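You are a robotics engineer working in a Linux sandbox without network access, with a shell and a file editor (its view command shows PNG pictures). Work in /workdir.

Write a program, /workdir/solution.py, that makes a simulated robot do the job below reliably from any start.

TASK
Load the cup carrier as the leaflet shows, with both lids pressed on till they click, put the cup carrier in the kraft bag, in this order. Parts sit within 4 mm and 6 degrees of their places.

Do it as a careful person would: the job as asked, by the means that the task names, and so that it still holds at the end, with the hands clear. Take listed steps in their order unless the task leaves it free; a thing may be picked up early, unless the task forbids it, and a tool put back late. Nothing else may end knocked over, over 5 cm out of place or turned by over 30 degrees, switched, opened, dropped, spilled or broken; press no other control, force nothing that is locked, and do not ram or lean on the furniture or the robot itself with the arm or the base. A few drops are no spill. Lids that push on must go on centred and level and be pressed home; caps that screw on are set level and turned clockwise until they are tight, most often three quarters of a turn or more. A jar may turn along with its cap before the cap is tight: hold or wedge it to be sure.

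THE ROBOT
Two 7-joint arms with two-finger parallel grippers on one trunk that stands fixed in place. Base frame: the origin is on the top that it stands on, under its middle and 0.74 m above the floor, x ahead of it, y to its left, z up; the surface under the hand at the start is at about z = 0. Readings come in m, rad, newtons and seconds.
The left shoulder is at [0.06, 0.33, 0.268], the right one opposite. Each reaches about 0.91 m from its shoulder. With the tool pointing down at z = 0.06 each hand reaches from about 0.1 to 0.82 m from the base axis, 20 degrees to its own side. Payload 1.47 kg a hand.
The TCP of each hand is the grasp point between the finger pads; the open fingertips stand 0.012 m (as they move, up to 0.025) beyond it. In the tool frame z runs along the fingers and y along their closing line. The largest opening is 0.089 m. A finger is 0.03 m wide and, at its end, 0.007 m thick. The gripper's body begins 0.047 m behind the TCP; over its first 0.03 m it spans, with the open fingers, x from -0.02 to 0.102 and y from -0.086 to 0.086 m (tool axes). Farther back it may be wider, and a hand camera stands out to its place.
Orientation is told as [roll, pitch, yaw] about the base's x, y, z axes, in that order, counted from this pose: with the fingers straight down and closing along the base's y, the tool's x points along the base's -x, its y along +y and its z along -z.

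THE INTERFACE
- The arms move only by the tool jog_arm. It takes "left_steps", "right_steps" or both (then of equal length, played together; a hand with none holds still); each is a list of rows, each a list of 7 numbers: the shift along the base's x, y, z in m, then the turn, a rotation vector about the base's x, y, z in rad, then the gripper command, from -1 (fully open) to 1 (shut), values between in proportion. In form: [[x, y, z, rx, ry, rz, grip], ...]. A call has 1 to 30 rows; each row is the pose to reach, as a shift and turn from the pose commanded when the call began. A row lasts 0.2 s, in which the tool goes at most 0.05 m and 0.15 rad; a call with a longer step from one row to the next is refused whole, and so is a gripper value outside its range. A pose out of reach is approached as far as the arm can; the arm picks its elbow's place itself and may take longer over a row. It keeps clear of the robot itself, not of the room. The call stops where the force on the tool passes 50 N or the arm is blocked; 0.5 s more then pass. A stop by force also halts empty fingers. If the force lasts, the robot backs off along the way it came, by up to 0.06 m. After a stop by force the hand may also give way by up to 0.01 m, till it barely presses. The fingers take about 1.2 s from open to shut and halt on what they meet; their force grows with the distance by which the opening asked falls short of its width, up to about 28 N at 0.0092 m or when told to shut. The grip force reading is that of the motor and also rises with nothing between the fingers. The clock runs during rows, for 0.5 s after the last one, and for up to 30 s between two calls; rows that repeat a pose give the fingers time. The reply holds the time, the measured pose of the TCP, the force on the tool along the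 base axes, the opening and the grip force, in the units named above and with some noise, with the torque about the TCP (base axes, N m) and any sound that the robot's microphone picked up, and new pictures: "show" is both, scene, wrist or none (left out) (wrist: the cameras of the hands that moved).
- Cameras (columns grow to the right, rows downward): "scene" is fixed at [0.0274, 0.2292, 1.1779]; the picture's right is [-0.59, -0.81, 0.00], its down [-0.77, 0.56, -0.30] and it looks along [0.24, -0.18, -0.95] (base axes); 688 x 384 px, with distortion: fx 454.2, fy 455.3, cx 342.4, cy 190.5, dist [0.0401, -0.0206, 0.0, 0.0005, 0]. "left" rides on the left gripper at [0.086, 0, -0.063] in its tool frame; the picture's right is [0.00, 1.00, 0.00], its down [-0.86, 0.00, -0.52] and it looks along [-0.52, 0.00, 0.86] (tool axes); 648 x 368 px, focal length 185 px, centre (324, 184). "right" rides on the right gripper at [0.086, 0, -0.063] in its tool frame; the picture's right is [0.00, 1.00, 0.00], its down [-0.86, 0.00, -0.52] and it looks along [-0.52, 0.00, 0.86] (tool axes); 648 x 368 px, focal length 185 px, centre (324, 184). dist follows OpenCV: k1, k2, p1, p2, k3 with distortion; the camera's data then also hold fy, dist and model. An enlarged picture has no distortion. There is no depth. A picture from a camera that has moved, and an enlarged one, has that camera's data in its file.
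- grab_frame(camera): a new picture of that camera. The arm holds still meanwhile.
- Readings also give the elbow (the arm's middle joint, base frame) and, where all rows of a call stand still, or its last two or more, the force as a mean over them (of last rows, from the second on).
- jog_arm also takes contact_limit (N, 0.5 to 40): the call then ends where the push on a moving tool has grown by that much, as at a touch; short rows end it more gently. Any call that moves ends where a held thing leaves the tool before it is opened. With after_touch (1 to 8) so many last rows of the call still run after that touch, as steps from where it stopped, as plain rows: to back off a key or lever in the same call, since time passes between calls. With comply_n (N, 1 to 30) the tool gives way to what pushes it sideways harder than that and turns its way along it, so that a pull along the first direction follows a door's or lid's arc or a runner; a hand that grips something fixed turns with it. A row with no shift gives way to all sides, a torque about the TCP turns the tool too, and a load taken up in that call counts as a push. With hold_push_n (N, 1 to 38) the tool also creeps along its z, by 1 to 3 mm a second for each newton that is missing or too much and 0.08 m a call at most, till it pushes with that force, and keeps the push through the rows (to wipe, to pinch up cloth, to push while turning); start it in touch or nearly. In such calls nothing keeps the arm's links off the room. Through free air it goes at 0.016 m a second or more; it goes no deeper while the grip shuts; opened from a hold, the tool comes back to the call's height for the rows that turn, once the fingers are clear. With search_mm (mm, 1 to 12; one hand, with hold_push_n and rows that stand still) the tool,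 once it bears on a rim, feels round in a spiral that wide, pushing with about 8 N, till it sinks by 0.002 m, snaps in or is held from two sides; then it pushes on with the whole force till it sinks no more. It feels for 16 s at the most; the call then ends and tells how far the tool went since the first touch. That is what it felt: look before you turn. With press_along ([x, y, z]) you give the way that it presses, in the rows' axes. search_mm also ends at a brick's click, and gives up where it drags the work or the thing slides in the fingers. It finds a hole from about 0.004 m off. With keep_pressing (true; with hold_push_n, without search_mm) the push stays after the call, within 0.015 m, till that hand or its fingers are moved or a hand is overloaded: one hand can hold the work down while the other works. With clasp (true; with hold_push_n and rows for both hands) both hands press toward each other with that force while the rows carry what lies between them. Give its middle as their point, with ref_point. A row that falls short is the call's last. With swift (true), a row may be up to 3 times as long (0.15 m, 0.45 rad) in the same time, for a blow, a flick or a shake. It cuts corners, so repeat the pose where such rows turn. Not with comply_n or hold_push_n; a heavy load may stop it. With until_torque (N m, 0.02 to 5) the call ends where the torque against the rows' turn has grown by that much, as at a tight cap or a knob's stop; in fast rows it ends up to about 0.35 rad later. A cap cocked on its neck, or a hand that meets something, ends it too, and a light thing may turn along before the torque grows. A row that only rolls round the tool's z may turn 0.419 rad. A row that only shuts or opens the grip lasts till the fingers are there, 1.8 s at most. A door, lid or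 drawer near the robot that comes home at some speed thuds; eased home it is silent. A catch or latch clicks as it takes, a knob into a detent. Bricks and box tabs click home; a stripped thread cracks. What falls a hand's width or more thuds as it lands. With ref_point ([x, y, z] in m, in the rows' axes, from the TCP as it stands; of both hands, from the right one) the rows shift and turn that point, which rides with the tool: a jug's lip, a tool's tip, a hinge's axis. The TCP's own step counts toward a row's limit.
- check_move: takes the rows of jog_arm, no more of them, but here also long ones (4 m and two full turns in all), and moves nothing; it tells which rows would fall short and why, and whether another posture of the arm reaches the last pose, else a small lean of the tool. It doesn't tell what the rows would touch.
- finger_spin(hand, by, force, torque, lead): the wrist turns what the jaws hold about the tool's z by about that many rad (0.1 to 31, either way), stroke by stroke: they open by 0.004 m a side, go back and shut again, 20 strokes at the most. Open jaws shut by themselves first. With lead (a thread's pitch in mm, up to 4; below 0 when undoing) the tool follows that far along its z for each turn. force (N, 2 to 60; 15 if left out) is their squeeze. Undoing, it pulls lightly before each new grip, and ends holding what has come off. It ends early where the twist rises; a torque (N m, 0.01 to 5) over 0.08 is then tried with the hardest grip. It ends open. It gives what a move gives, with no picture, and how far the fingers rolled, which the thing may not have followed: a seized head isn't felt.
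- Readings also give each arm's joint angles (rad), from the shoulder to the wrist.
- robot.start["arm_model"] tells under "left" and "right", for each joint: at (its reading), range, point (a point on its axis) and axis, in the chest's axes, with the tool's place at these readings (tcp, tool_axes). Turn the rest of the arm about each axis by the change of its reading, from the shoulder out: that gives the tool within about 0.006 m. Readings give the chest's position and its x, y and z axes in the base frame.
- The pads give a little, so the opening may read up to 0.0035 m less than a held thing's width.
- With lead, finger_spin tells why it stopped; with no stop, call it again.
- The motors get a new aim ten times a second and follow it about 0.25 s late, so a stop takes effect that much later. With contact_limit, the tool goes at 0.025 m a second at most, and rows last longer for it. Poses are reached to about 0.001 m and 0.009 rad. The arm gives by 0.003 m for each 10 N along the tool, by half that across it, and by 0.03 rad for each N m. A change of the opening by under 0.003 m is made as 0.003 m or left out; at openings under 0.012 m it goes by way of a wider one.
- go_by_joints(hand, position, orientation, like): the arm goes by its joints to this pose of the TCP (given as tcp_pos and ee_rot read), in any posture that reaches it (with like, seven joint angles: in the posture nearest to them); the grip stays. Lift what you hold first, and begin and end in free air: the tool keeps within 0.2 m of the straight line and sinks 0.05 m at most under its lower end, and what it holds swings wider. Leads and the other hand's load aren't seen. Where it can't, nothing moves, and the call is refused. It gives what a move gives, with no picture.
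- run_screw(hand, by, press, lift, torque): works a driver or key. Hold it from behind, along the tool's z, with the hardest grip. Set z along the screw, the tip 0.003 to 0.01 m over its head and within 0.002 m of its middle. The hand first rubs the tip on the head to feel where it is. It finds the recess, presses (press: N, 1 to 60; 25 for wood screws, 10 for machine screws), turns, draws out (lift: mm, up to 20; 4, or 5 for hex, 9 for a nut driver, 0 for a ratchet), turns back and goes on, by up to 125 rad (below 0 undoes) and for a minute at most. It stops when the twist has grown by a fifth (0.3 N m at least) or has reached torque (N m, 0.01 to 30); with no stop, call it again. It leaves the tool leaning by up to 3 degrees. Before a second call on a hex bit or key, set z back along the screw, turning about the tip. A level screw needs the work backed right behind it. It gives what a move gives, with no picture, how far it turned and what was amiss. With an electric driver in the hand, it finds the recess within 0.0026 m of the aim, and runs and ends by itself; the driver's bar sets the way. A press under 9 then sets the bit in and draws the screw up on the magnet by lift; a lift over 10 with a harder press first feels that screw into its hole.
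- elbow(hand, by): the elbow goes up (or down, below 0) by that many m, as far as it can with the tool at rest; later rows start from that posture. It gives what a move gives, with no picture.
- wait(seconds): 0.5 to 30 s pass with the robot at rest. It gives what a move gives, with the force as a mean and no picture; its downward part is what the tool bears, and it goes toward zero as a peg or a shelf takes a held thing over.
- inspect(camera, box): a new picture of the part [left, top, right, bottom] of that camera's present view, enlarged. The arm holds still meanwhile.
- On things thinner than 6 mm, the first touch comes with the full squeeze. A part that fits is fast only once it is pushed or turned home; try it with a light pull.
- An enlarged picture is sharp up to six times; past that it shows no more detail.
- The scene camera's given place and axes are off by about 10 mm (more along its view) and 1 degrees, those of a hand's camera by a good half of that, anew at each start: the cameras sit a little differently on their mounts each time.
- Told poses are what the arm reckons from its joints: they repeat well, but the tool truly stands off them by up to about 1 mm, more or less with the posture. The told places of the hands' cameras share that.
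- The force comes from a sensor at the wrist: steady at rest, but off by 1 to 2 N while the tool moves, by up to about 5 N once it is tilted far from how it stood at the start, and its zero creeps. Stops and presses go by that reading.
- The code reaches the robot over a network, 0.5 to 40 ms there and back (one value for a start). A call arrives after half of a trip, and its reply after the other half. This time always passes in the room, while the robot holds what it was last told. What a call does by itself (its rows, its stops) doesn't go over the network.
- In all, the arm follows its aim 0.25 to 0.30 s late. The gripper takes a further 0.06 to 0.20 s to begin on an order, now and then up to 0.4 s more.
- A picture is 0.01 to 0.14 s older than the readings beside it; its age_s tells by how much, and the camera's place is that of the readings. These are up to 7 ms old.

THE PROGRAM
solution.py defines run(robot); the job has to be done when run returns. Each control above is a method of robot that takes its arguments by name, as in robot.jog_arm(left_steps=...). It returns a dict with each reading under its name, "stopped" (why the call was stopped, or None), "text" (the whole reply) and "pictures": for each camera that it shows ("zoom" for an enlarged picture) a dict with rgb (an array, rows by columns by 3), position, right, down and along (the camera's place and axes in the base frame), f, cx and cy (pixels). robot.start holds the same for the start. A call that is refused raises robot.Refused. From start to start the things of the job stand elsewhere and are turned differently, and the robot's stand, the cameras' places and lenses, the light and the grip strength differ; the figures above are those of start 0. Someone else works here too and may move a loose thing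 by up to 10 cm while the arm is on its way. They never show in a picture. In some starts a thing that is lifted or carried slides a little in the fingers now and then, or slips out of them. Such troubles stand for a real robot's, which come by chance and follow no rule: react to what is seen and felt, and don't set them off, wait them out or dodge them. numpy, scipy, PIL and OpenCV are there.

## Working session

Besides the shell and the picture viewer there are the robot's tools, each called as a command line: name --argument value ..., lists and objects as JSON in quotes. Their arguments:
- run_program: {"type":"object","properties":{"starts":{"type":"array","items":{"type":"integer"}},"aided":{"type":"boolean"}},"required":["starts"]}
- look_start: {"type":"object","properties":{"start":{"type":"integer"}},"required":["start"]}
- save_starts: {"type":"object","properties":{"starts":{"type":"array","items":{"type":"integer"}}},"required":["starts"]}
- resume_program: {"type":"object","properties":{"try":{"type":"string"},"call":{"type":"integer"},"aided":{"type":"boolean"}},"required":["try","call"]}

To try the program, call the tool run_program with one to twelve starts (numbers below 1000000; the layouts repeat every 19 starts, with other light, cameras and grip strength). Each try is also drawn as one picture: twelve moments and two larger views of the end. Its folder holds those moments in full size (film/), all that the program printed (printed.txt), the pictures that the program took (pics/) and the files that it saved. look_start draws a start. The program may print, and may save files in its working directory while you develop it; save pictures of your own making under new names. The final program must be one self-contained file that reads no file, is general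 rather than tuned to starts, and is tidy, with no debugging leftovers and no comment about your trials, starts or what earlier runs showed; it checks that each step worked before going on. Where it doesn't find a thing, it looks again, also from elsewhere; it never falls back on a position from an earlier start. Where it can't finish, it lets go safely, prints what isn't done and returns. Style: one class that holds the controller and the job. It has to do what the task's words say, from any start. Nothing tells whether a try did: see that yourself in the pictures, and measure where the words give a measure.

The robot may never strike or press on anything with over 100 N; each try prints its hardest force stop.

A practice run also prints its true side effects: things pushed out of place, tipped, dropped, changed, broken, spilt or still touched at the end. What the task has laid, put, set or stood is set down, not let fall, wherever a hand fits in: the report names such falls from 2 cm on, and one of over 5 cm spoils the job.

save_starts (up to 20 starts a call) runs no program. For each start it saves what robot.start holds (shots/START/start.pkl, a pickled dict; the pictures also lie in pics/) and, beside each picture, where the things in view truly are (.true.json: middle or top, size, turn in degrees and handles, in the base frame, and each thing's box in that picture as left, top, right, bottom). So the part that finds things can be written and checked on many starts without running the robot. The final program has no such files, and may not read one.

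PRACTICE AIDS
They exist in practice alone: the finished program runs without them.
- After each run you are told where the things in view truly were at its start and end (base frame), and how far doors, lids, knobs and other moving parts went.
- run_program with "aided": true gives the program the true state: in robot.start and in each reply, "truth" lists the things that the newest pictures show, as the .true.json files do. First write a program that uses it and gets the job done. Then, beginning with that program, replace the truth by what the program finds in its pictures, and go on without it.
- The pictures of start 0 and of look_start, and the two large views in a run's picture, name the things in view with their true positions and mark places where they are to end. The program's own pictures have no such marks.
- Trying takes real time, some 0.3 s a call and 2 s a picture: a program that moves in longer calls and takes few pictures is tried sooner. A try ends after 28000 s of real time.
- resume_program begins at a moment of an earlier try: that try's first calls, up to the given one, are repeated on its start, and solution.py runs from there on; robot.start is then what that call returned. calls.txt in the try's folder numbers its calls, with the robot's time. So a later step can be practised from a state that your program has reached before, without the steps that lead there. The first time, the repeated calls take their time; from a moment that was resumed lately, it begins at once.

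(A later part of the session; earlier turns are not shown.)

```bash
cd /workdir; cat src/40_plan.py src/50_see.py
```

```text
    # ------------------------------------------------------------------------------ planning

    @staticmethod
    def hand_room(tools, opening, rise, solids):
        """For each tool pose, the least gap between the hand and the solids on its way straight up."""
        cloud = np.vstack([HAND_SKIN, skin(fingers(opening), 0.012)])
        near = [solid for solid in solids if distance(tools[0, :3, 3] + np.outer((0, 0.1, 0.2), Z), [solid]).min() < 0.3]
        points = cloud @ np.swapaxes(tools[:, :3, :3], 1, 2) + tools[:, None, :3, 3]
        gaps = [distance(points + Z * up, near).min(1) for up in np.linspace(0, rise, 4) ** 2 / rise]
        return np.min(gaps + [points[:, :len(HAND_SKIN), 2].min(1)], 0)

    def station(self, hand, thing, frames, way, opening, solids):
        """The best tool pose for holding a thing in one of these frames and the posture above it, or None.

        Its margin runs from 0, where something only just clears, to 1, where all has ample room.
        """
        arm, tools, rise = self.arms[hand], frames @ way.tool, max(headroom(thing.kind, frames[0]), 0.05)
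        tools = tools[(np.abs(tools[:, 2, 1]) < 0.14) & (tools[:, 2, 2] < 0.05)]
        offset = frames[0, :3, 3] - arm.shoulder
        if not len(tools) or np.hypot(*offset[:2]) > 0.72 + 0.25 * np.hypot(*tools[0, :2, 2]):
            return None
        # The fingers come as close to what a lying thing rests on as the thing's own underside.
        margin = np.minimum((self.hand_room(pose(Z * 0.004 * (lean(frames[0]) > 1)) @ tools, opening, rise, solids) - 0.003) / 0.012, 1)
        for side, tool in self.failures:
            alike = (np.linalg.norm(tools[:, :3, 3] - tool[:3, 3], axis=1) < 0.03) & (np.linalg.norm(turn_between(tool, tools), axis=1) < 0.5)
            margin = np.where(alike & (side == hand), margin / 3 - 0.05, margin)
        seeds = [[-SIDE[hand] * np.arctan2(offset[1], offset[0]) - swivel, -0.3, swivel, 1.9, 0, 1.5, roll]
                 for swivel, roll in ((0, -1.6), (0, 1.6), (0.6, -1.5), (-0.6, -1.5), (0.6, 1.5), (-0.6, 1.5))]
        tools, margin = np.repeat(tools, len(seeds), 0), np.repeat(margin, len(seeds))
        postures = above = np.resize(seeds, (len(tools), 7))
        load = self.load_beads(thing, way) - [0, 0, 0, 0.025]
        for up in np.linspace(rise, 0, 5):
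            keep = margin > 0
            if not keep.any():
                return None
            tools, margin, above = tools[keep], margin[keep], above[keep]
            postures, good = self.solve(hand, pose(Z * up) @ tools, postures[keep], 25 if up == rise else 6)
            if up == rise:
                above = postures
            slack = np.minimum(np.minimum(postures - arm.low, arm.high - postures).min(1), postures[:, 3] - 0.5)
            gaps = np.minimum(self.robot_gap(hand, postures, opening, load, arm.other),
                              self.room_gap(hand, postures, opening, solids + [TABLE], last_link=6))
            margin = np.min([margin, np.where(good, (slack - 0.05) / 0.15, -1), (gaps - 0.017) / 0.025], 0)
        merit = np.sqrt(np.maximum(margin, 0)) - 0.1 * np.abs(above[:, [2, 4]]).sum(1) - 0.01 * np.abs(above[:, 6])
        best = np.argmax(merit - (margin <= 0))
        return SimpleNamespace(margin=margin[best], merit=merit[best], tool=tools[best], above=above[best]) if margin[best] > 0 else None

    def picks(self, thing, spins=None):
        """The hands, holds and stations that can take a thing up, plainest holds first."""
        solids = self.obstacles(thing)
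        spins = SPINS.get(thing.kind, ROUND)[:1 if thing.kind == "carrier" else None] if spins is None else spins
        frames = steadied(thing.frame, HOLDS[thing.kind][0].point) @ spins
        for way in HOLDS[thing.kind] if lean(thing.frame) < 0.85 else SIDE_HOLDS.get(thing.kind, []):
            for hand in (self.working, OTHER[self.working]):
                pick = self.station(hand, thing, frames, way, way.spread, solids)
                if pick:
                    yield hand, way, pick

    def plan(self, thing, seats, picks, spins=None):
        """The best of these picks that also brings the thing to one of the seats, or None."""
        solids, best = self.obstacles(thing), None
        spins = SPINS.get(thing.kind, ROUND) if spins is None else spins
        for hand, way, pick in picks:
            handicap = way.cost + 0.1 * (hand != self.working)
            if best and best.merit > 0.95 - way.cost:
                break
            for seat in seats:
                if not best or pick.merit - handicap > best.merit:
                    place = self.station(hand, thing, seat.frame @ spins, way, way.width + RELEASE, solids)
                    merit = place and 0.75 * min(pick.merit, place.merit) + 0.25 * max(pick.merit, place.merit) - handicap
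                    if place and (not best or merit > best.merit):
                        best = SimpleNamespace(merit=merit, thing=thing, hand=hand, way=way, pick=pick, place=place, seat=seat)
        return best

    def free_spots(self, thing, hand):
        """Frames on the table where a thing has room and this hand can work on it, the roomiest first."""
        grid = np.stack(np.meshgrid(np.arange(-0.2, 0.7, 0.02), np.arange(-0.8, 0.8, 0.02), [0]), -1).reshape(-1, 3)
        grid = grid[self.ground.find_simplex(grid[:, :2]) >= 0]
        spins, probes = ROUND[:1], np.array([(0, 0, 0.01, 0.06), (0, 0, 0.2, 0.08)])
        if thing.kind == "carrier":
            spins, probes = ROUND, np.array([(x, y, 0.01, 0.03) for x in np.linspace(-0.08, 0.08, 6) for y in (-0.04, 0, 0.04)]
                                            + [(x, y, 0.2, 0.08) for x in (-0.07, 0, 0.07) for y in (-0.02, 0.05)])
        frames = np.array([pose(point) @ spins for point in grid]).reshape(-1, 4, 4)
        bases = [solid for arm in self.arms.values() for solid in placed(pose(arm.shoulder * [1, 1, 0]), [post(0.07, 0, 0.4)])]
        solids = self.obstacles(thing) + bases + [block((-0.15, 0.08), (-0.05, 0.05), (0, 0.4))]
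        solids += placed(self.all("bag")[0].frame, [block((-0.09, 0.09), (-0.13, 0.13), (0, 0.15))])
        room = (distance(probes[:, :3] @ np.swapaxes(frames[:, :3, :3], 1, 2) + frames[:, None, :3, 3], solids) - probes[:, 3]).min(1)
        reach = {side: np.linalg.norm(frames[:, :2, 3] - arm.shoulder[:2], axis=1) for side, arm in self.arms.items()}
        merit = np.minimum(room, 0.03) - 0.1 * np.abs(reach[hand] - 0.38) - 0.05 * np.maximum(reach[OTHER[hand]] - 0.55, 0)
        merit[room < 0] = -np.inf
        while np.isfinite(merit.max()):
            frame = frames[np.argmax(merit)]
            yield frame
            merit[(np.linalg.norm(frames[:, :2, 3] - frame[:2, 3], axis=1) < 0.06) & (frames[:, :3, 0] @ frame[:3, 0] > 0.8)] = -np.inf

    def plan_shift(self, thing, picks, part=None):
        """A plan that stands a thing on a free spot, if a part is given one where that part can then be loaded; or None."""
        base, place, hand = thing.base, thing.place, max(picks, key=lambda pick: pick[2].merit, default=[None])[0]
        if hand and part not in (None, thing):
            thing.base, thing.place = None, pose(-Z)
            hand = max(self.picks(part), key=lambda pick: pick[2].merit, default=[None])[0]
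            thing.base, thing.place = base, place
        for frame in islice(self.free_spots(thing, hand), 14) if hand else ():
            shift = self.plan(thing, [Thing(thing.kind, frame)], picks, ROUND[:1 if thing.kind == "carrier" else None])
            if shift and part:
                thing.base, thing.place = None, shift.place.tool @ np.linalg.inv(shift.way.tool)
                loading = self.plan(part, self.seats(part), self.picks(part))
                thing.base, thing.place = base, place
            if shift and (not part or loading and loading.place.margin > 0.1):
                return shift
        return None

    def next_move(self, part):
        """The plan that seats a part, or else one that shifts it, the carrier or a neighbour so that it can be seated."""
        if self.held:
            picks = [(self.working, self.way, SimpleNamespace(merit=1))]
            direct = self.held is part and self.plan(part, self.seats(part), picks)
            return direct or self.plan_shift(self.held, picks, part) or self.plan_shift(self.held, picks)
        direct = self.plan(part, self.seats(part), self.picks(part))
        if direct and direct.place.margin > 0.08:
            return direct
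        picks, carrier = list(self.picks(part)), self.all("carrier")[0]
        if picks and lean(part.frame) > 0.15:
            return self.plan_shift(part, picks, part) or direct or self.plan_shift(part, picks)
        movers = [carrier, part] if picks else [thing for thing in self.things if thing.kind in HOLDS and not thing.base and thing is not part
                                                and np.linalg.norm(thing.frame[:2, 3] - part.frame[:2, 3]) < 0.25]
        shifts = (self.plan_shift(thing, list(self.picks(thing)), part) for thing in dict.fromkeys(movers))
        return next(filter(None, shifts), direct)

    # ------------------------------------------------------------------------------ cameras

    def camera(self, view):
        mount = self.mounts[view.hand]
        return view.told @ pose(mount[:3], mount[3:])

    def project(self, view, points):
        """Pixels and depths of points."""
        camera = self.camera(view)
        local = (points - camera[:3, 3]) @ camera[:3, :3]
        return view.focal * local[..., :2] / np.maximum(local[..., 2:], 1e-3) + view.centre, local[..., 2]

    def calibrate(self, hand, views):
        """Find how a camera truly sits on its hand: the rays to a feature in two pictures have to meet."""
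        sift, matcher, pairs = cv2.SIFT_create(500, contrastThreshold=0.015, enable_precise_upscale=True), cv2.BFMatcher(), []
        for view in views:
            if view.features is None:
                grey = (255 * (cv2.cvtColor(view.rgb, cv2.COLOR_RGB2GRAY) / 255) ** 0.6).astype(np.uint8)
                keys, codes = sift.detectAndCompute(grey, None)
                view.features = np.array([(*(key.pt - view.centre) / view.focal, 1) for key in keys]), codes
        for (i, one), (j, two) in combinations(enumerate(view.features for view in views), 2):
            if min(len(one[0]), len(two[0])) > 2:
                pairs += [(i, j, *one[0][best.queryIdx], *two[0][best.trainIdx])
                          for best, second in matcher.knnMatch(one[1], two[1], k=2) if best.distance < 0.72 * second.distance]
        pairs, told = np.array(pairs).reshape(-1, 8), np.array([view.told for view in views])
        pairs = pairs[np.abs(pairs[:, 2:4] - pairs[:, 5:7]).max(1) > 0.02]

        def misses(mount):
            one, two = (told @ pose(mount[:3], mount[3:]))[pairs[:, :2].T.astype(int)]
            rays = [np.einsum("nij,nj->ni", camera[:, :3, :3], ray) for camera, ray in ((one, pairs[:, 2:5]), (two, pairs[:, 5:]))]
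            base, normal = two[:, :3, 3] - one[:, :3, 3], np.cross(*rays)
            lines = [np.einsum("nij,ni->nj", camera[:, :3, :2], np.cross(base, ray)) for camera, ray in zip((two, one), rays)]
            depth = (np.cross(base, rays[1]) * normal).sum(1) / (normal ** 2).sum(1)
            return views[0].focal * (base * normal).sum(1) / np.linalg.norm(np.hstack(lines), axis=1), one[:, 2, 3] + depth * rays[0][:, 2]

        mount = np.zeros(6)
        miss, height = misses(mount)
        pairs = pairs[(np.abs(miss) < 20) & (height > -0.9) & (height < 0.28)]
        for scale in (5, 2, 1, 0.5):
            mount = least_squares(lambda mount: np.r_[misses(mount)[0], 40 * mount], mount, loss="cauchy", f_scale=scale, x_scale=0.01).x
        self.mounts[hand] = mount
        return np.count_nonzero(np.abs(misses(mount)[0]) < 1)

    # ------------------------------------------------------------------------------ measuring

    def edges_in(self, view, kind, frame, others):
        """The edges that a view can show of a thing in this frame, past the other solids."""
        eye = self.camera(view)[:3, 3]
        edges = facing_edges(kind, moved(np.linalg.inv(frame), eye))
        if kind == "napkin" and self.holds(kind):
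            edges["point"][:, 0] *= self.way.gripped / 0.0504
        pixels, depth = self.project(view, moved(frame, edges["point"]))
        edges = edges[(depth > 0.03) & (depth < 0.6) & (np.abs(pixels - view.size / 2) < view.size / 2 - 4).all(1)]
        for solids, grown in ((placed(frame, SOLIDS[kind]), -0.0052), (others + view.fingers, 0.001)):
            if len(edges):
                edges = edges[~hidden(moved(frame, edges["point"]), eye, solids, grown)]
        return edges

    def match(self, view, edges, reach):
        """For each edge point, the nearest step in the picture across it.

        Gives how far off it is in pixels, its contrast from 0 to 1, and the pixels per m by which a
        shift of the point, along each base axis, moves it that way.
        """
        pixels, depth = self.project(view, edges["point"])
        axes = self.camera(view)[:3, :3]
        effect = (view.focal * axes.T[:2] - (pixels - view.centre)[:, :, None] * axes.T[2]) / depth[:, None, None]
        across = unit(np.einsum("nij,nj->ni", effect, edges["tangent"]))[:, ::-1] * [1, -1]
        across *= np.sign(np.einsum("ni,nij,nj->n", across, effect, edges["rise"]))[:, None]
        span = max(reach * view.focal / depth.mean(), 1.5)
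        step = max(span / 10, 0.6)
        offsets = step * np.arange(-int(span / step) - 5, int(span / step) + 6)
        grid = (pixels[:, None] + offsets[:, None] * across[:, None]).astype(np.float32)
        along = across[:, None, ::-1].astype(np.float32) * np.float32([1, -1])
        colours = np.mean([cv2.remap(view.rgb, grid + aside * along, None, cv2.INTER_LINEAR, borderMode=cv2.BORDER_REPLICATE)
                           for aside in (-1, 0, 1)], 0)
        slope = gaussian_filter1d(np.einsum("nkc,nc->nk", colours, edges["tone"]), 1.3, order=1) * 5 / (colours.mean((1, 2))[:, None] + 15)
        slope = np.maximum(slope, -slope * edges["flip"][:, None])
        before, middle, after = slope[:, :-2], slope[:, 1:-1], slope[:, 2:]
        merit = np.tanh(2 * middle) * (middle >= before) * (middle > after) * np.exp(-0.7 * (offsets[1:-1] / span) ** 2)
        best = np.arange(len(edges)), merit.argmax(1)
        shift = 0.5 * (after - before)[best] / np.maximum((2 * middle - before - after)[best], 1e-9)
        found = merit[best] > 0
        return (offsets[1:-1][best[1]] + step * shift) * found, np.tanh(2 * middle[best]) * found, np.einsum("ni,nij->nj", across, effect)

    @staticmethod
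    def settle(effects, misses, weights, scale, leeway, offset):
        """The change that best removes the misses, outliers aside, within a leeway about an earlier value."""
        change, scale = np.zeros(len(leeway)), np.maximum(scale, 0.35)
        for ease in (3, 2, 1.4, 1, 1):
            trust = weights / (1 + ((misses - effects @ change) / (ease * scale)) ** 2) ** 2 / scale ** 2
            change = np.linalg.solve(effects.T * trust @ effects + np.diag(leeway ** -2.0), effects.T * trust @ misses - offset / leeway ** 2)
        return change

    def sightings(self, thing, views):
        """The views that show a thing, each with the edges that it shows."""
        others = [solid for other in self.things if other is not thing for solid in placed(other.frame, SOLIDS[other.kind])]
        return [(view, edges) for view in views for edges in [self.edges_in(view, thing.kind, thing.frame, others)] if len(edges) > 4]

    def shown(self, thing, views):
        """The share of a thing's edges that the best of the views shows."""
        return max((len(edges) for _, edges in self.sightings(thing, views)), default=0) / len(EDGES[thing.kind])

    def evidence(self, frame, sightings, reach):
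        """The points, misses, contrasts and effects of all edges seen of a thing in this frame."""
        parts = [(edges["point"], *self.match(view, edges, reach)) for view, own in sightings for edges in [turned(frame, own)]]
        return [np.concatenate(column) for column in zip(*parts)]

    def fit(self, thing, views, reach, leeway=STANDING, axes=np.eye(3)):
        """Move a thing to where the views show it, from at most reach away; gives how well they agree, 0 to 1.

        The leeway tells how freely it may shift along and turn about each of the axes.
        """
        frame, total, sightings = thing.frame, np.zeros(6), self.sightings(thing, views)
        if sum(len(edges) for _, edges in sightings) < 12:
            return 0.0
        for reach in np.geomspace(reach, 0.0015, 3 + int(reach > 0.005) + int(reach > 0.015)):
            points, misses, contrasts, effects = self.evidence(frame, sightings, reach)
            pivot, density = points.mean(0), np.linalg.norm(effects, axis=1)
            effects = np.c_[effects @ axes, np.cross(points - pivot, effects) @ axes]
            change = self.settle(effects, misses, contrasts, 0.25 * reach * density, leeway, total)
            frame, total = pose(pivot + axes @ change[:3], axes @ change[3:]) @ pose(-pivot) @ frame, total + change
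        thing.frame = frame
        return float(np.mean(contrasts * (np.abs(misses - effects @ change) < np.maximum(0.0012 * density, 0.8))))

    def fit_from(self, thing, starts, *settings):
        """Fit a thing from each of several (handicap, frame) and keep the best; gives its score."""
        fits = []
        for handicap, thing.frame in starts:
            fits.append((self.fit(thing, *settings) - handicap, thing.frame))
        score, thing.frame = max(fits, key=lambda fit: fit[0])
        return score

    def locate(self, thing, views, reach, leeway=STANDING):
        """Fit a thing near its last frame; a straw may have tipped in its hole since."""
        starts, pivot = [(0, thing.frame)], Z * 0.025
        if thing.kind == "straw" and thing.base:
            upright = steadied(thing.frame, pivot)
            starts += [(0.02, upright)] + [(0.04, upright @ about(pivot, tip * spin[:3, 0])) for tip in (0.05, 0.09) for spin in ROUND[::2]]
        return self.fit_from(thing, starts, views, reach, SEATED if thing.socketed else leeway)

    def refine_mount(self, hand, views):
        """Correct a camera's mount by the edges of the known things."""
        effects, misses, contrasts = [], [], []
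        for thing in self.things:
            for view, edges in self.sightings(thing, [view for view in views if view.hand == hand and thing.kind not in ("bag", "leaflet")]):
                points, miss, contrast, effect = self.evidence(thing.frame, [(view, edges)], 0.003)
                camera = self.camera(view)
                effects += list(-np.c_[effect @ camera[:3, :3], np.cross(points - camera[:3, 3], effect) @ camera[:3, :3]])
                misses, contrasts = misses + list(miss), contrasts + list(contrast)
        if effects:
            self.mounts[hand] += self.settle(np.array(effects), np.array(misses), np.array(contrasts), 0.6, np.repeat([0.0003, 0.0006], 3), 0)

    # ------------------------------------------------------------------------------ searching

    def slopes(self, views, corner, cells, cell, height, tone):
        """How a tone changes along x and y on a level grid, as a mean over the views."""
        sums, x, y = np.zeros((3, *cells), np.float32), *(corner[k] + cell * np.arange(cells[k], dtype=np.float32) for k in (0, 1))
        for view in views:
            camera = self.camera(view)
            lens = np.array([[view.focal, 0, view.centre[0]], [0, view.focal, view.centre[1]], Z])
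            mapping = lens @ camera[:3, :3].T @ np.c_[cell * Y, cell * X, np.r_[corner, height] - camera[:3, 3]]
            above_fingers = view.rgb[:max(int(view.centre[1] + 0.316 * view.focal), 1)]
            plane = cv2.warpPerspective(cv2.cvtColor(above_fingers, cv2.COLOR_RGB2RGBA), mapping, tuple(cells[::-1]),
                                        flags=cv2.INTER_LINEAR | cv2.WARP_INVERSE_MAP).astype(np.float32)
            mixed = cv2.GaussianBlur(cv2.transform(plane, np.array([[*tone, 0], [1 / 3, 1 / 3, 1 / 3, 0], [0, 0, 0, 1 / 255]])), (5, 5), 0.9)
            mixed, level, inside = cv2.split(mixed)
            slope = np.array([cv2.Sobel(mixed, -1, *order) for order in ((0, 1), (1, 0))]) / (level + 15)
            rise = np.float32(camera[2, 3] - height)
            span = np.sqrt((x[:, None] - np.float32(camera[0, 3])) ** 2 + (y - np.float32(camera[1, 3])) ** 2 + rise ** 2)
            ahead = np.add.outer(mapping[2, 1] * np.arange(cells[0]), mapping[2, 0] * np.arange(cells[1])) > 0.03 - mapping[2, 2]
            weight = (cv2.erode(inside, None) > 0.999) * ahead * rise / span * np.minimum(0.35 / span, 1) ** 2
            sums[:2] += slope * (weight / np.sqrt(1 + (slope ** 2).sum(0)))
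            sums[2] += weight
        return sums[:2] / (sums[2] + 0.4)

    def candidates(self, kind, views, low, high, rests):
        """Where between two corners the views look most like such a thing in each of the rests: (likeness, frame)."""
        shapes = [turned(rest, facing_edges(kind, moved(np.linalg.inv(rest), Z * 0.4)) if lean(rest) else np.concatenate(CURVES[kind][0]))
                  for rest in rests]
        size = max(np.linalg.norm(shape["point"][:, :2], axis=1).max() for shape in shapes)
        cell = 0.002 if size < 0.09 else 0.003 if size < 0.13 else 0.006
        border, cells, fields, found = int(size / cell) + 2, ((np.array(high) - low) / cell).astype(int), {}, []
        for rest, edges in zip(rests, shapes):
            step = 0.005 if lean(rest) else 0.001
            levels = [(round(point[2] / step) * step, tuple(tone)) for point, tone in zip(edges["point"], edges["tone"])]
            for level in set(levels) - set(fields):
                fields[level] = self.slopes(views, np.subtract(low, border * cell), cells + 2 * border, cell, *level)
            best, yaws = np.zeros((2, *cells), np.float32)
            turns = 360 if lean(rest) or kind in ("carrier", "leaflet") else 180 if kind in ("stand", "bag", "napkin") else 1
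            for yaw in np.radians(np.arange(0, turns, 4)):
                score, shape = np.zeros(cells, np.float32), turned(pose(turn=Z * yaw), edges)
                for (i, j), rise, level in zip(np.rint(shape["point"][:, :2] / cell).astype(int) + border, unit(shape["rise"][:, :2]), levels):
                    for slope, share in zip(fields[level], rise):
                        cv2.scaleAdd(slope[i:i + cells[0], j:j + cells[1]], share / len(edges), score, score)
                yaws[score > best] = yaw
                best = np.maximum(best, score)
            peaks = np.argwhere((best == maximum_filter(best, int(max(size * (not lean(rest)), 0.02) / cell))) & (best > 0.02))
            found += [(best[tuple(peak)], pose((*(low + cell * peak), 0), Z * yaws[tuple(peak)]) @ rest)
                      for peak in sorted(peaks, key=lambda peak: -best[tuple(peak)])[:6]]
        return found
```

```bash
cd /workdir; cat src/60_find.py src/70_job.py
```

```text
    def find(self, kind, views, low, high, rests=ROUND[:1], leeway=STANDING):
        """What the views show of a kind between two corners, clear of the known things: (score, frame), the surest first."""
        solids, found = [solid for other in self.things for solid in placed(other.frame, SOLIDS[other.kind])], []
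        body = np.vstack([SKINS[kind], Z * 0.005])
        for likeness, frame in self.candidates(kind, views, low, high, rests):
            thing = Thing(kind, frame)
            score = self.fit(thing, views, 0.02 if kind in ("leaflet", "bag") else 0.006, leeway)
            if kind == "bag" and thing.frame[0, 0] < 0:
                thing.frame = thing.frame @ ROUND[12]
            if min(distance(moved(thing.frame, body), solids).min(), moved(thing.frame, EDGES[kind]["point"])[:, 2].min()) > -0.004:
                found.append((score * likeness ** 0.5, score, thing.frame))
        return [(score, frame) for _, score, frame in sorted(found, key=lambda entry: -entry[0]) if score > SURE]

    def redness(self, cup, views):
        """How much redder than green the dot on a cup looks."""
        values = []
        for view in views:
            pixels, depth = self.project(view, moved(cup.frame, np.array([(0, 0, 0.115), (0.015, 0, 0.115)])))
            if depth[0] > 0.05 and (np.abs(pixels - view.size / 2) < view.size / 2 - 2).all():
                dot, white = view.rgb[tuple(np.rint(pixels).astype(int).T[::-1])] + 10.0
                values.append(RED @ (dot / white))
        return np.median(values)

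    # ------------------------------------------------------------------------------ looking

    def look(self):
        hand = self.working
        self.call("wait", seconds=0.5)
        return View(hand, self.robot.grab_frame(camera=hand)["pictures"][hand], self.tool(hand), self.reply[hand + "_grip_width"])

    def close_up(self, view, points, border=10):
        """An enlarged picture of these points from where a view was just taken."""
        pixels, _ = self.project(view, points)
        low, high = np.clip([pixels.min(0) - border, pixels.max(0) + border], 0, view.size)
        half = np.maximum((high - low) / 2, view.size / 10)
        middle = np.clip((low + high) / 2, half, view.size - half)
        box = np.r_[middle - half, middle + half].astype(int).tolist()
        return View(view.hand, self.robot.inspect(camera=view.hand, box=box)["pictures"]["zoom"], view.tool, self.reply[view.hand + "_grip_width"])

    def sweep(self, hand, spot, detail=None):
        """Views from all round a spot on the table, and if some points are given close-ups of them too."""
        self.use(hand)
        postures, views = [], []
        for k in range(5):
            stance = pose(Z * 0.34, Y * 0.25 * (k % 3 - 1)) @ DOWN
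            if self.held:
                stance = pose((0, 0.2 if self.held.kind == "carrier" else 0.05, headroom(self.held.kind, np.eye(4)))) @ self.way.tool
            posture = self.plain_posture(hand, pose((*spot, 0), Z * (0.4 * np.pi * k + 3 * spot[1])) @ stance)
            if posture is not None and self.transit_gap(hand, posture[None])[0] > 0:
                postures.append(posture)
        for posture in sorted(postures, key=lambda posture: posture[6], reverse=bool(self.joints(hand)[6] > 0)):
            if self.travel(hand, posture):
                views.append(self.look())
                if detail is not None:
                    views.append(self.close_up(views[-1], detail))
        return views

    def survey(self):
        """Calibrate both cameras and find all things, looking from more spots until none is missing or in doubt."""
        views, near = [], np.array([-0.15, -0.75])
        for hand, spots in SPOTS.items():
            own = self.sweep(hand, spots[0]) + self.sweep(hand, spots[1])
            if self.calibrate(hand, own) < 40:
                raise Unfinished(f"the {hand} camera shows too little to be calibrated")
            views += own
        self.things = [Thing("leaflet", frame) for _, frame in self.find("leaflet", views, near, (0.8, 0.9))[:1]]
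        for more, sure in (([("left", 2), ("left", 3)], 0.42), ([("left", 4), ("right", 3), ("right", 2), ("right", 4)], SURE)):
            views += [view for hand, number in more for view in self.sweep(hand, SPOTS[hand][number])]
            self.things = []
            for kind, count in COUNTS.items():
                found = self.find(kind, views, near, (0.8 if kind == "leaflet" else 0.62, 0.85))
                for score, frame in found:
                    apart = all(np.linalg.norm(frame[:2, 3] - other.frame[:2, 3]) > 0.02 for other in self.all(kind))
                    if apart and len(self.all(kind)) < count and score > sure:
                        self.things.append(Thing(kind, frame))
            missing = [kind for kind, count in COUNTS.items() if len(self.all(kind)) < count]
            if not missing:
                break
        else:
            raise Unfinished("these are not to be seen: " + ", ".join(missing))
        stand = self.all("stand")[0]
        stocks = [[Thing(kind, turn @ pose(place), stand) for kind, place in STOCK] for turn in ROUND[::12]]
        self.things += max(stocks, key=lambda stock: sum(self.fit(thing, views, 0.004, SEATED) for thing in stock))
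        for _ in range(2):
            for hand in SIDE:
                self.refine_mount(hand, views)
            for thing in self.things:
                self.locate(thing, views, 0.004)
        for cup, colour in zip(sorted(self.all("cup"), key=lambda cup: self.redness(cup, views)), ("green", "red")):
            cup.colour = colour
        self.ground = Delaunay(np.vstack([moved(thing.frame, SKINS[thing.kind])[:, :2] for thing in self.things if thing.kind != "leaflet"]))

    def confirm(self, thing, views, reach, leeway=STANDING):
        """Fit a thing to views if they agree with it; tells False where they should show it and do not."""
        before, shown = thing.place, self.shown(thing, views)
        if self.locate(thing, views, reach, leeway) > SURE:
            return True
        thing.place = before
        return shown < 0.25 or thing in self.vouched

    def watch(self, thing):
        """Measure a thing from where the hand stands, and see that those around it are still in place."""
        view, missing = self.look(), []
        for other in self.things:
            if not (other.base or other.kind == "leaflet" or other is self.held or np.linalg.norm(other.frame[:2, 3] - thing.frame[:2, 3]) > 0.3):
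                before = other.place
                if not self.confirm(other, [view], 0.006):
                    missing.append(other)
                if not thing.rests_on(other):
                    other.place = before
        if missing:
            raise Missing(*missing)
        if thing.kind == "bag":
            return view
        before, points = thing.frame, moved(thing.frame, SKINS[thing.kind])
        close = self.close_up(view, points[points[:, 2] < 0.06] if thing.kind == "carrier" else points)
        if not self.confirm(thing, [close], 0.004, NEARBY):
            raise Missing(thing)
        if not thing.socketed:
            # Its height is known, so a seeming change of height is the camera's error along the line of sight.
            camera = self.camera(view)
            sight = points.mean(0) - camera[:3, 3]
            error = sight * (thing.frame[2, 3] - before[2, 3]) / min(sight[2], -0.03)
            thing.frame = pose(-error) @ thing.frame
            if abs(before[2, 3]) < 0.001:
                self.mounts[view.hand][:3] -= 0.4 * np.clip(error @ camera[:3, :3], -0.002, 0.002)
        return view

    def check_load(self, thing, views):
        """See that the parts that go along with a thing are still in their places."""
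        missing = [part for part in self.things if part.base is thing and not self.confirm(part, views, 0.004)]
        if missing:
            raise Missing(*missing)

    def search(self, thing, views, spot, radius):
        """The score and frame of the likeliest way in which a thing rests near a spot."""
        everything, self.things = self.things, [other for other in self.things if not other.rests_on(thing)]
        flat, propped = FALLEN.get(thing.kind, ([], []))
        found = self.find(thing.kind, views, spot - radius, spot + radius, [np.eye(4)] + flat)
        if propped and radius < 0.2:
            found += [(score - 0.05, frame) for score, frame in self.find(thing.kind, views, spot - radius, spot + radius, propped, PROPPED)]
        self.things = everything
        return max(found, key=lambda entry: entry[0], default=(0, None))

    def find_again(self, thing):
        """Look for a thing from all round its last place, and from farther spots if need be; tells whether it is seen."""
        last, spot, views = thing.frame, moved(thing.frame, SKINS[thing.kind]).mean(0)[:2], []
        hands = [self.working] if self.held else sorted(SIDE, key=lambda side: np.linalg.norm(spot - self.arms[side].shoulder[:2]))
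        home = self.arms[hands[0]].shoulder[:2] + (0.25, 0)
        lookouts = [(hands[0], spot + share * (home - spot), spot, radius) for share, radius in ((0, 0.15), (0.5, 0.19))]
        lookouts += sorted(((hand, np.array(far), np.array(far), 0.25) for hand in hands for far in SPOTS[hand]),
                           key=lambda lookout: np.linalg.norm(lookout[1] - spot))[:0 if thing.base and thing.base.kind != "stand" else None]
        self.vouched.append(thing)
        for hand, stance, middle, radius in lookouts:
            views = views[-6:] + self.sweep(hand, stance, moved(pose((*middle, 0)), 0.8 * radius * ROUND[:, :3, 0]))
            if len(views) < 6:
                continue
            stays = self.locate(thing, views, 0.006)
            score, frame = self.search(thing, views, middle, radius) if stays < 0.55 else (0, None)
            if score > max(stays + 0.08, SURE + 0.1):
                backward = thing.kind == "stand" and frame[:3, 0] @ last[:3, 0] < 0
                thing.base, thing.place = None, frame @ ROUND[12 * backward]
            elif stays < SURE + 0.07:
                thing.frame = last
                continue
            self.check_load(thing, views)
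            return True
        return False

    # ------------------------------------------------------------------------------ handling

    def rise(self):
        """Take the working hand straight up to where it can travel."""
        tool = self.tool(self.working)
        up = headroom(self.held.kind, tool @ np.linalg.inv(self.way.tool)) if self.held else self.hover - tool[2, 3]
        if up > 0.002:
            self.glide(self.working, pose(Z * up) @ tool, 0.02 if self.held else 0.03)

    def check_grip(self):
        """Let the held thing follow the hand, or raise Missing if the fingers have lost it."""
        thing = self.held
        thing.frame = self.tool(self.working) @ np.linalg.inv(self.way.tool)
        if self.reply[self.working + "_grip_width"] < self.way.gripped - 0.004:
            self.held, origin = None, self.way.origin
            near = np.linalg.norm(origin.frame[:2, 3] - thing.frame[:2, 3]) < 0.05
            thing.base, thing.place = (origin.base, origin.place) if near else (None, pose(thing.frame[:3, 3] * [1, 1, 0]))
            raise Missing(thing)

    def measure_grasp(self, view):
        """See how the held thing sits in the fingers now; it may have slid and turned between them."""
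        self.check_grip()
        thing, before = self.held, self.held.frame
        views, pinch, axes = [self.close_up(view, moved(before, SKINS[thing.kind]), 20)], moved(before, self.way.point), view.tool[:3, :3]
        starts = [(3 * slide + 0.15 * abs(turn) + 0.02 * bool(slide or turn), pose(-Z * slide) @ about(pinch, axes[:, 1] * turn) @ before)
                  for slide, turn in product((0, 0.004, 0.008, 0.012), (0, -0.06, 0.06, -0.14, 0.14, -0.25, 0.25))]
        if self.fit_from(thing, starts, views, 0.003, GRIPPED, axes) > 0.25:
            self.way.tool = np.linalg.inv(thing.frame) @ view.tool
        self.check_grip()

    def approach(self, hand, way, station):
        """Bring a hand, opened for a hold, above a station; tells whether it got there."""
        self.use(hand)
        self.grip(hand, way.spread)
        self.hover = self.tool_at(hand, station.above)[0, 2, 3]
        return self.travel(hand, station.above)

    def take(self, plan):
        """Pick a thing up as planned; tells whether the arm got to it."""
        thing, hand, way = plan.thing, plan.hand, plan.way
        if thing.kind != "carrier":
            thing.frame = thing.frame @ np.linalg.inv(steadied(thing.frame, way.point)) @ plan.pick.tool @ np.linalg.inv(way.tool)
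        if not self.approach(hand, way, plan.pick):
            return False
        self.watch(thing)
        if not self.glide(hand, pose(Z * 0.04) @ steadied(thing.frame, way.point) @ way.tool, 0.02):
            return False
        self.watch(thing)
        if not self.reach(hand, steadied(thing.frame, way.point) @ way.tool):
            return False
        gripped = self.grip(hand, max(way.width - 0.011, 0))
        if abs(gripped - way.width) > 0.0045:
            self.grip(hand, way.spread)
            return False
        grasp = np.linalg.inv(self.tool(hand)) @ thing.frame
        pinch = moved(grasp, way.point)
        grasp = pose(-Y * pinch[1]) @ about(pinch, np.cross(grasp[:3, :3] @ way.tool[:3, 1], Y)) @ grasp
        self.way = SimpleNamespace(tool=np.linalg.inv(grasp), point=way.point, width=way.width, cost=0, gripped=gripped,
                                   origin=Thing(thing.kind, thing.place, thing.base))
        self.held, thing.base = thing, None
        self.measure_grasp(self.look())
        self.rise()
        self.check_grip()
        return True

    def felt(self):
        """The force and the torque on the working hand at rest."""
        self.call("wait", seconds=0.5)
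        return np.array([self.reply[self.working + name] for name in ("_contact_force", "_ft_torque")])

    def lower(self, tool):
        """Let the held thing down until it bears on something; tells whether that is at this tool pose."""
        self.reach(self.working, pose(-Z * 0.0025) @ tool)
        return self.tool(self.working)[2, 3] - tool[2, 3] < 0.003

    def press_on(self, tool):
        """Ease the held lid over the rim that it meets at this tool pose and press it; tells whether it clicked.

        A lid that is centred sinks freely for a few mm. Else the torque tells on which side it has caught.
        """
        hand, rim, self.clicked = self.working, tool[2, 3], False
        for _ in range(8):
            self.reach(hand, pose(Z * 0.003) @ tool)
            if self.reply["stopped"]:
                return self.clicked
            self.glide(hand, pose(Z * 0.003) @ tool, 0.01)
            free = self.felt()
            self.glide(hand, pose(-Z * 0.0045) @ tool, 0.0015)
            force, torque = self.felt() - free
            self.check_grip()
            reached = self.tool(hand)[:3, 3]
            if reached[2] < rim - 0.0019 or self.clicked:
                break
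            caught = reached + np.cross(force, torque) / max(force @ force, 1) - self.held.frame[:3, 3]
            rim, tool[:2, 3] = max(rim, reached[2]), reached[:2] + 0.001 * unit(caught[:2])
            self.jog(hand, [(0, 0, 0.007, 0, 0, 0)])
        else:
            return False
        for force in (22, 28, 34):
            if not self.clicked:
                self.jog(hand, np.zeros((6, 6)), hold_push_n=force, press_along=[0, 0, -1])
        self.jog(hand, [(0, 0, GIVE * (self.felt() - free)[0, 2], 0, 0, 0)])
        return self.clicked

    def put(self, plan):
        """Set the held thing into its seat as planned and let go; tells whether it went in."""
        thing, hand, base = plan.thing, plan.hand, plan.seat.base
        seat = Thing(thing.kind, plan.seat.place, base)
        seat.frame = plan.place.tool @ np.linalg.inv(plan.way.tool)
        if not self.travel(hand, plan.place.above):
            return False
        self.hover = self.tool(hand)[2, 3]
        for near in (False, True):
            if near and not self.glide(hand, pose(Z * (APPROACH[thing.kind] if base else 0.03)) @ seat.frame @ self.way.tool, 0.02):
                return False
            self.check_grip()
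            self.measure_grasp(self.watch(base) if base else self.look())
            if np.linalg.norm(turn_between(plan.place.tool, seat.frame @ self.way.tool)) > 0.1:
                return False
        pressed = thing.kind == "lid" and bool(base)
        if not (self.press_on if pressed else self.lower)(seat.frame @ self.way.tool):
            return False
        self.check_grip()
        self.grip(hand, self.way.width + RELEASE)
        self.held, thing.base, thing.place = None, base, seat.place @ pose(-Z * 0.005 * pressed)
        self.rise()
        self.watch(thing)
        return True

    def straighten(self, straw):
        """Look closely at a straw in its hole; tells whether it stands upright. If not, pinch it along its lean."""
        seat = min(self.seats(straw), key=lambda seat: np.linalg.norm(seat.place[:3, 3] - straw.place[:3, 3]))
        leaning, straw.place = straw.place, seat.place
        picks = list(self.picks(straw, ROUND[np.abs(ROUND[:, :2, 1] @ leaning[:2, 2]) > 0.95 * lean(leaning) - 0.002]))
        hand, way, pick = max(picks, key=lambda pick: pick[2].merit - pick[1].cost + 0.2 * (pick[0] == self.working), default=[None] * 3)
        straw.place, upright = leaning, False
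        if hand and self.approach(hand, way, pick) and self.glide(hand, pose(Z * 0.04) @ pick.tool, 0.02):
            seen = self.locate(straw, [self.close_up(self.look(), moved(seat.frame, SKINS["straw"]), 30)], 0.004) > SURE + 0.1
            upright = seen and lean(straw.frame) < 0.04
            if seen and not upright and abs(unit(straw.frame[:2, 2]) @ pick.tool[:2, 1]) > 0.8 and self.reach(hand, pick.tool):
                self.grip(hand, 0)
                self.grip(hand, way.spread)
        self.rise()
        return upright

    def let_go(self):
        """Stand whatever is held on a free spot, or else let it straight down, and draw the hand back."""
        try:
            plan = self.held and self.plan_shift(self.held, [(self.working, self.way, SimpleNamespace(merit=1))])
            if plan:
                self.put(plan)
        except Missing:
            pass
        if self.held:
            self.lower(pose(-Z * self.held.frame[2, 3]) @ self.tool(self.working))
            self.grip(self.working, self.way.width + RELEASE)
            self.held = None
        self.rise()

    # ------------------------------------------------------------------------------ the job

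    def seats(self, thing):
        """The free places where a thing may end."""
        if thing.kind == "carrier":
            return [Thing(thing.kind, pose((x, 0, 0.001), Z * np.pi / 2), self.all("bag")[0]) for x in (0, 0.012)]
        if thing.kind == "lid":
            seats = [Thing(thing.kind, pose(Z * 0.115), cup) for cup in self.all("cup")]
        else:
            seats = [Thing(thing.kind, pose(seat), self.all("carrier")[0]) for seat in SEATS[thing.kind]]
        if thing.kind == "cup":
            return [seats[thing.colour == "green"]]
        return [seat for seat in seats if not any(other is not thing and other.base is seat.base and
                                                  np.linalg.norm(other.place[:2, 3] - seat.place[:2, 3]) < 0.01 for other in self.things)]

    def seated(self, thing):
        """Whether a thing is in its place. A lid is given a cup for its base only once it has clicked."""
        middle = Z * SKINS[thing.kind][:, 2].max() / 2
        leeway = 0.025 if thing.kind == "carrier" else 0.01
        return any(thing.base is seat.base and lean(thing.place) < 0.15
                   and np.linalg.norm(moved(thing.place, middle) - moved(seat.place, middle)) < leeway for seat in self.seats(thing))

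    def undone(self):
        parts = [thing for kind in ORDER for thing in sorted(self.all(kind), key=lambda thing: thing.colour != "red")]
        return [part for part in parts if not self.seated(part)]

    def advance(self, part):
        """Do the next move toward seating a part."""
        plan = self.next_move(part)
        if not plan:
            raise Unfinished(f"no hand can bring a {part.kind} to its place")
        for step, station, target in ((self.take, plan.pick, plan.thing), (self.put, plan.place, plan.seat.base))[bool(self.held):]:
            if not step(plan):
                self.failures.append((plan.hand, station.tool))
                raise Missing(*[target][:bool(target) and len(self.failures) % 2 == 0])

    def recover(self, part, missing):
        """Draw back and look for the things that were not where they had been."""
        while missing:
            try:
                self.rise()
                thing = missing.pop(0)
                if not self.find_again(thing) and not thing.base and (thing is part or thing.kind in ("carrier", "bag")):
                    raise Unfinished(f"a {thing.kind} is nowhere to be seen")
            except Missing as more:
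                missing += more.args
        self.rise()

    def pack(self):
        self.survey()
        tries = Counter()
        while self.undone():
            part = self.undone()[0]
            if not tries[part]:
                self.vouched, self.failures = [], []
            tries[part] += 1
            if tries[part] > 14:
                raise Unfinished(f"a {part.kind} does not go into its place")
            try:
                self.advance(part)
            except Missing as missing:
                self.recover(part, list(missing.args))
        for straw in self.all("straw"):
            if not any(self.straighten(straw) for _ in range(5)):
                print("A straw was not seen to stand upright in its hole.")

    def work(self):
        try:
            self.pack()
        except (Unfinished, self.robot.Refused) as reason:
            self.let_go()
            left = [part.kind for part in self.undone()] if self.ground else ORDER
            print(f"Stopped, since {reason}. Not in place: {', '.join(left)}.")
        self.park(self.working)


def run(robot):
    Packer(robot).work()
```

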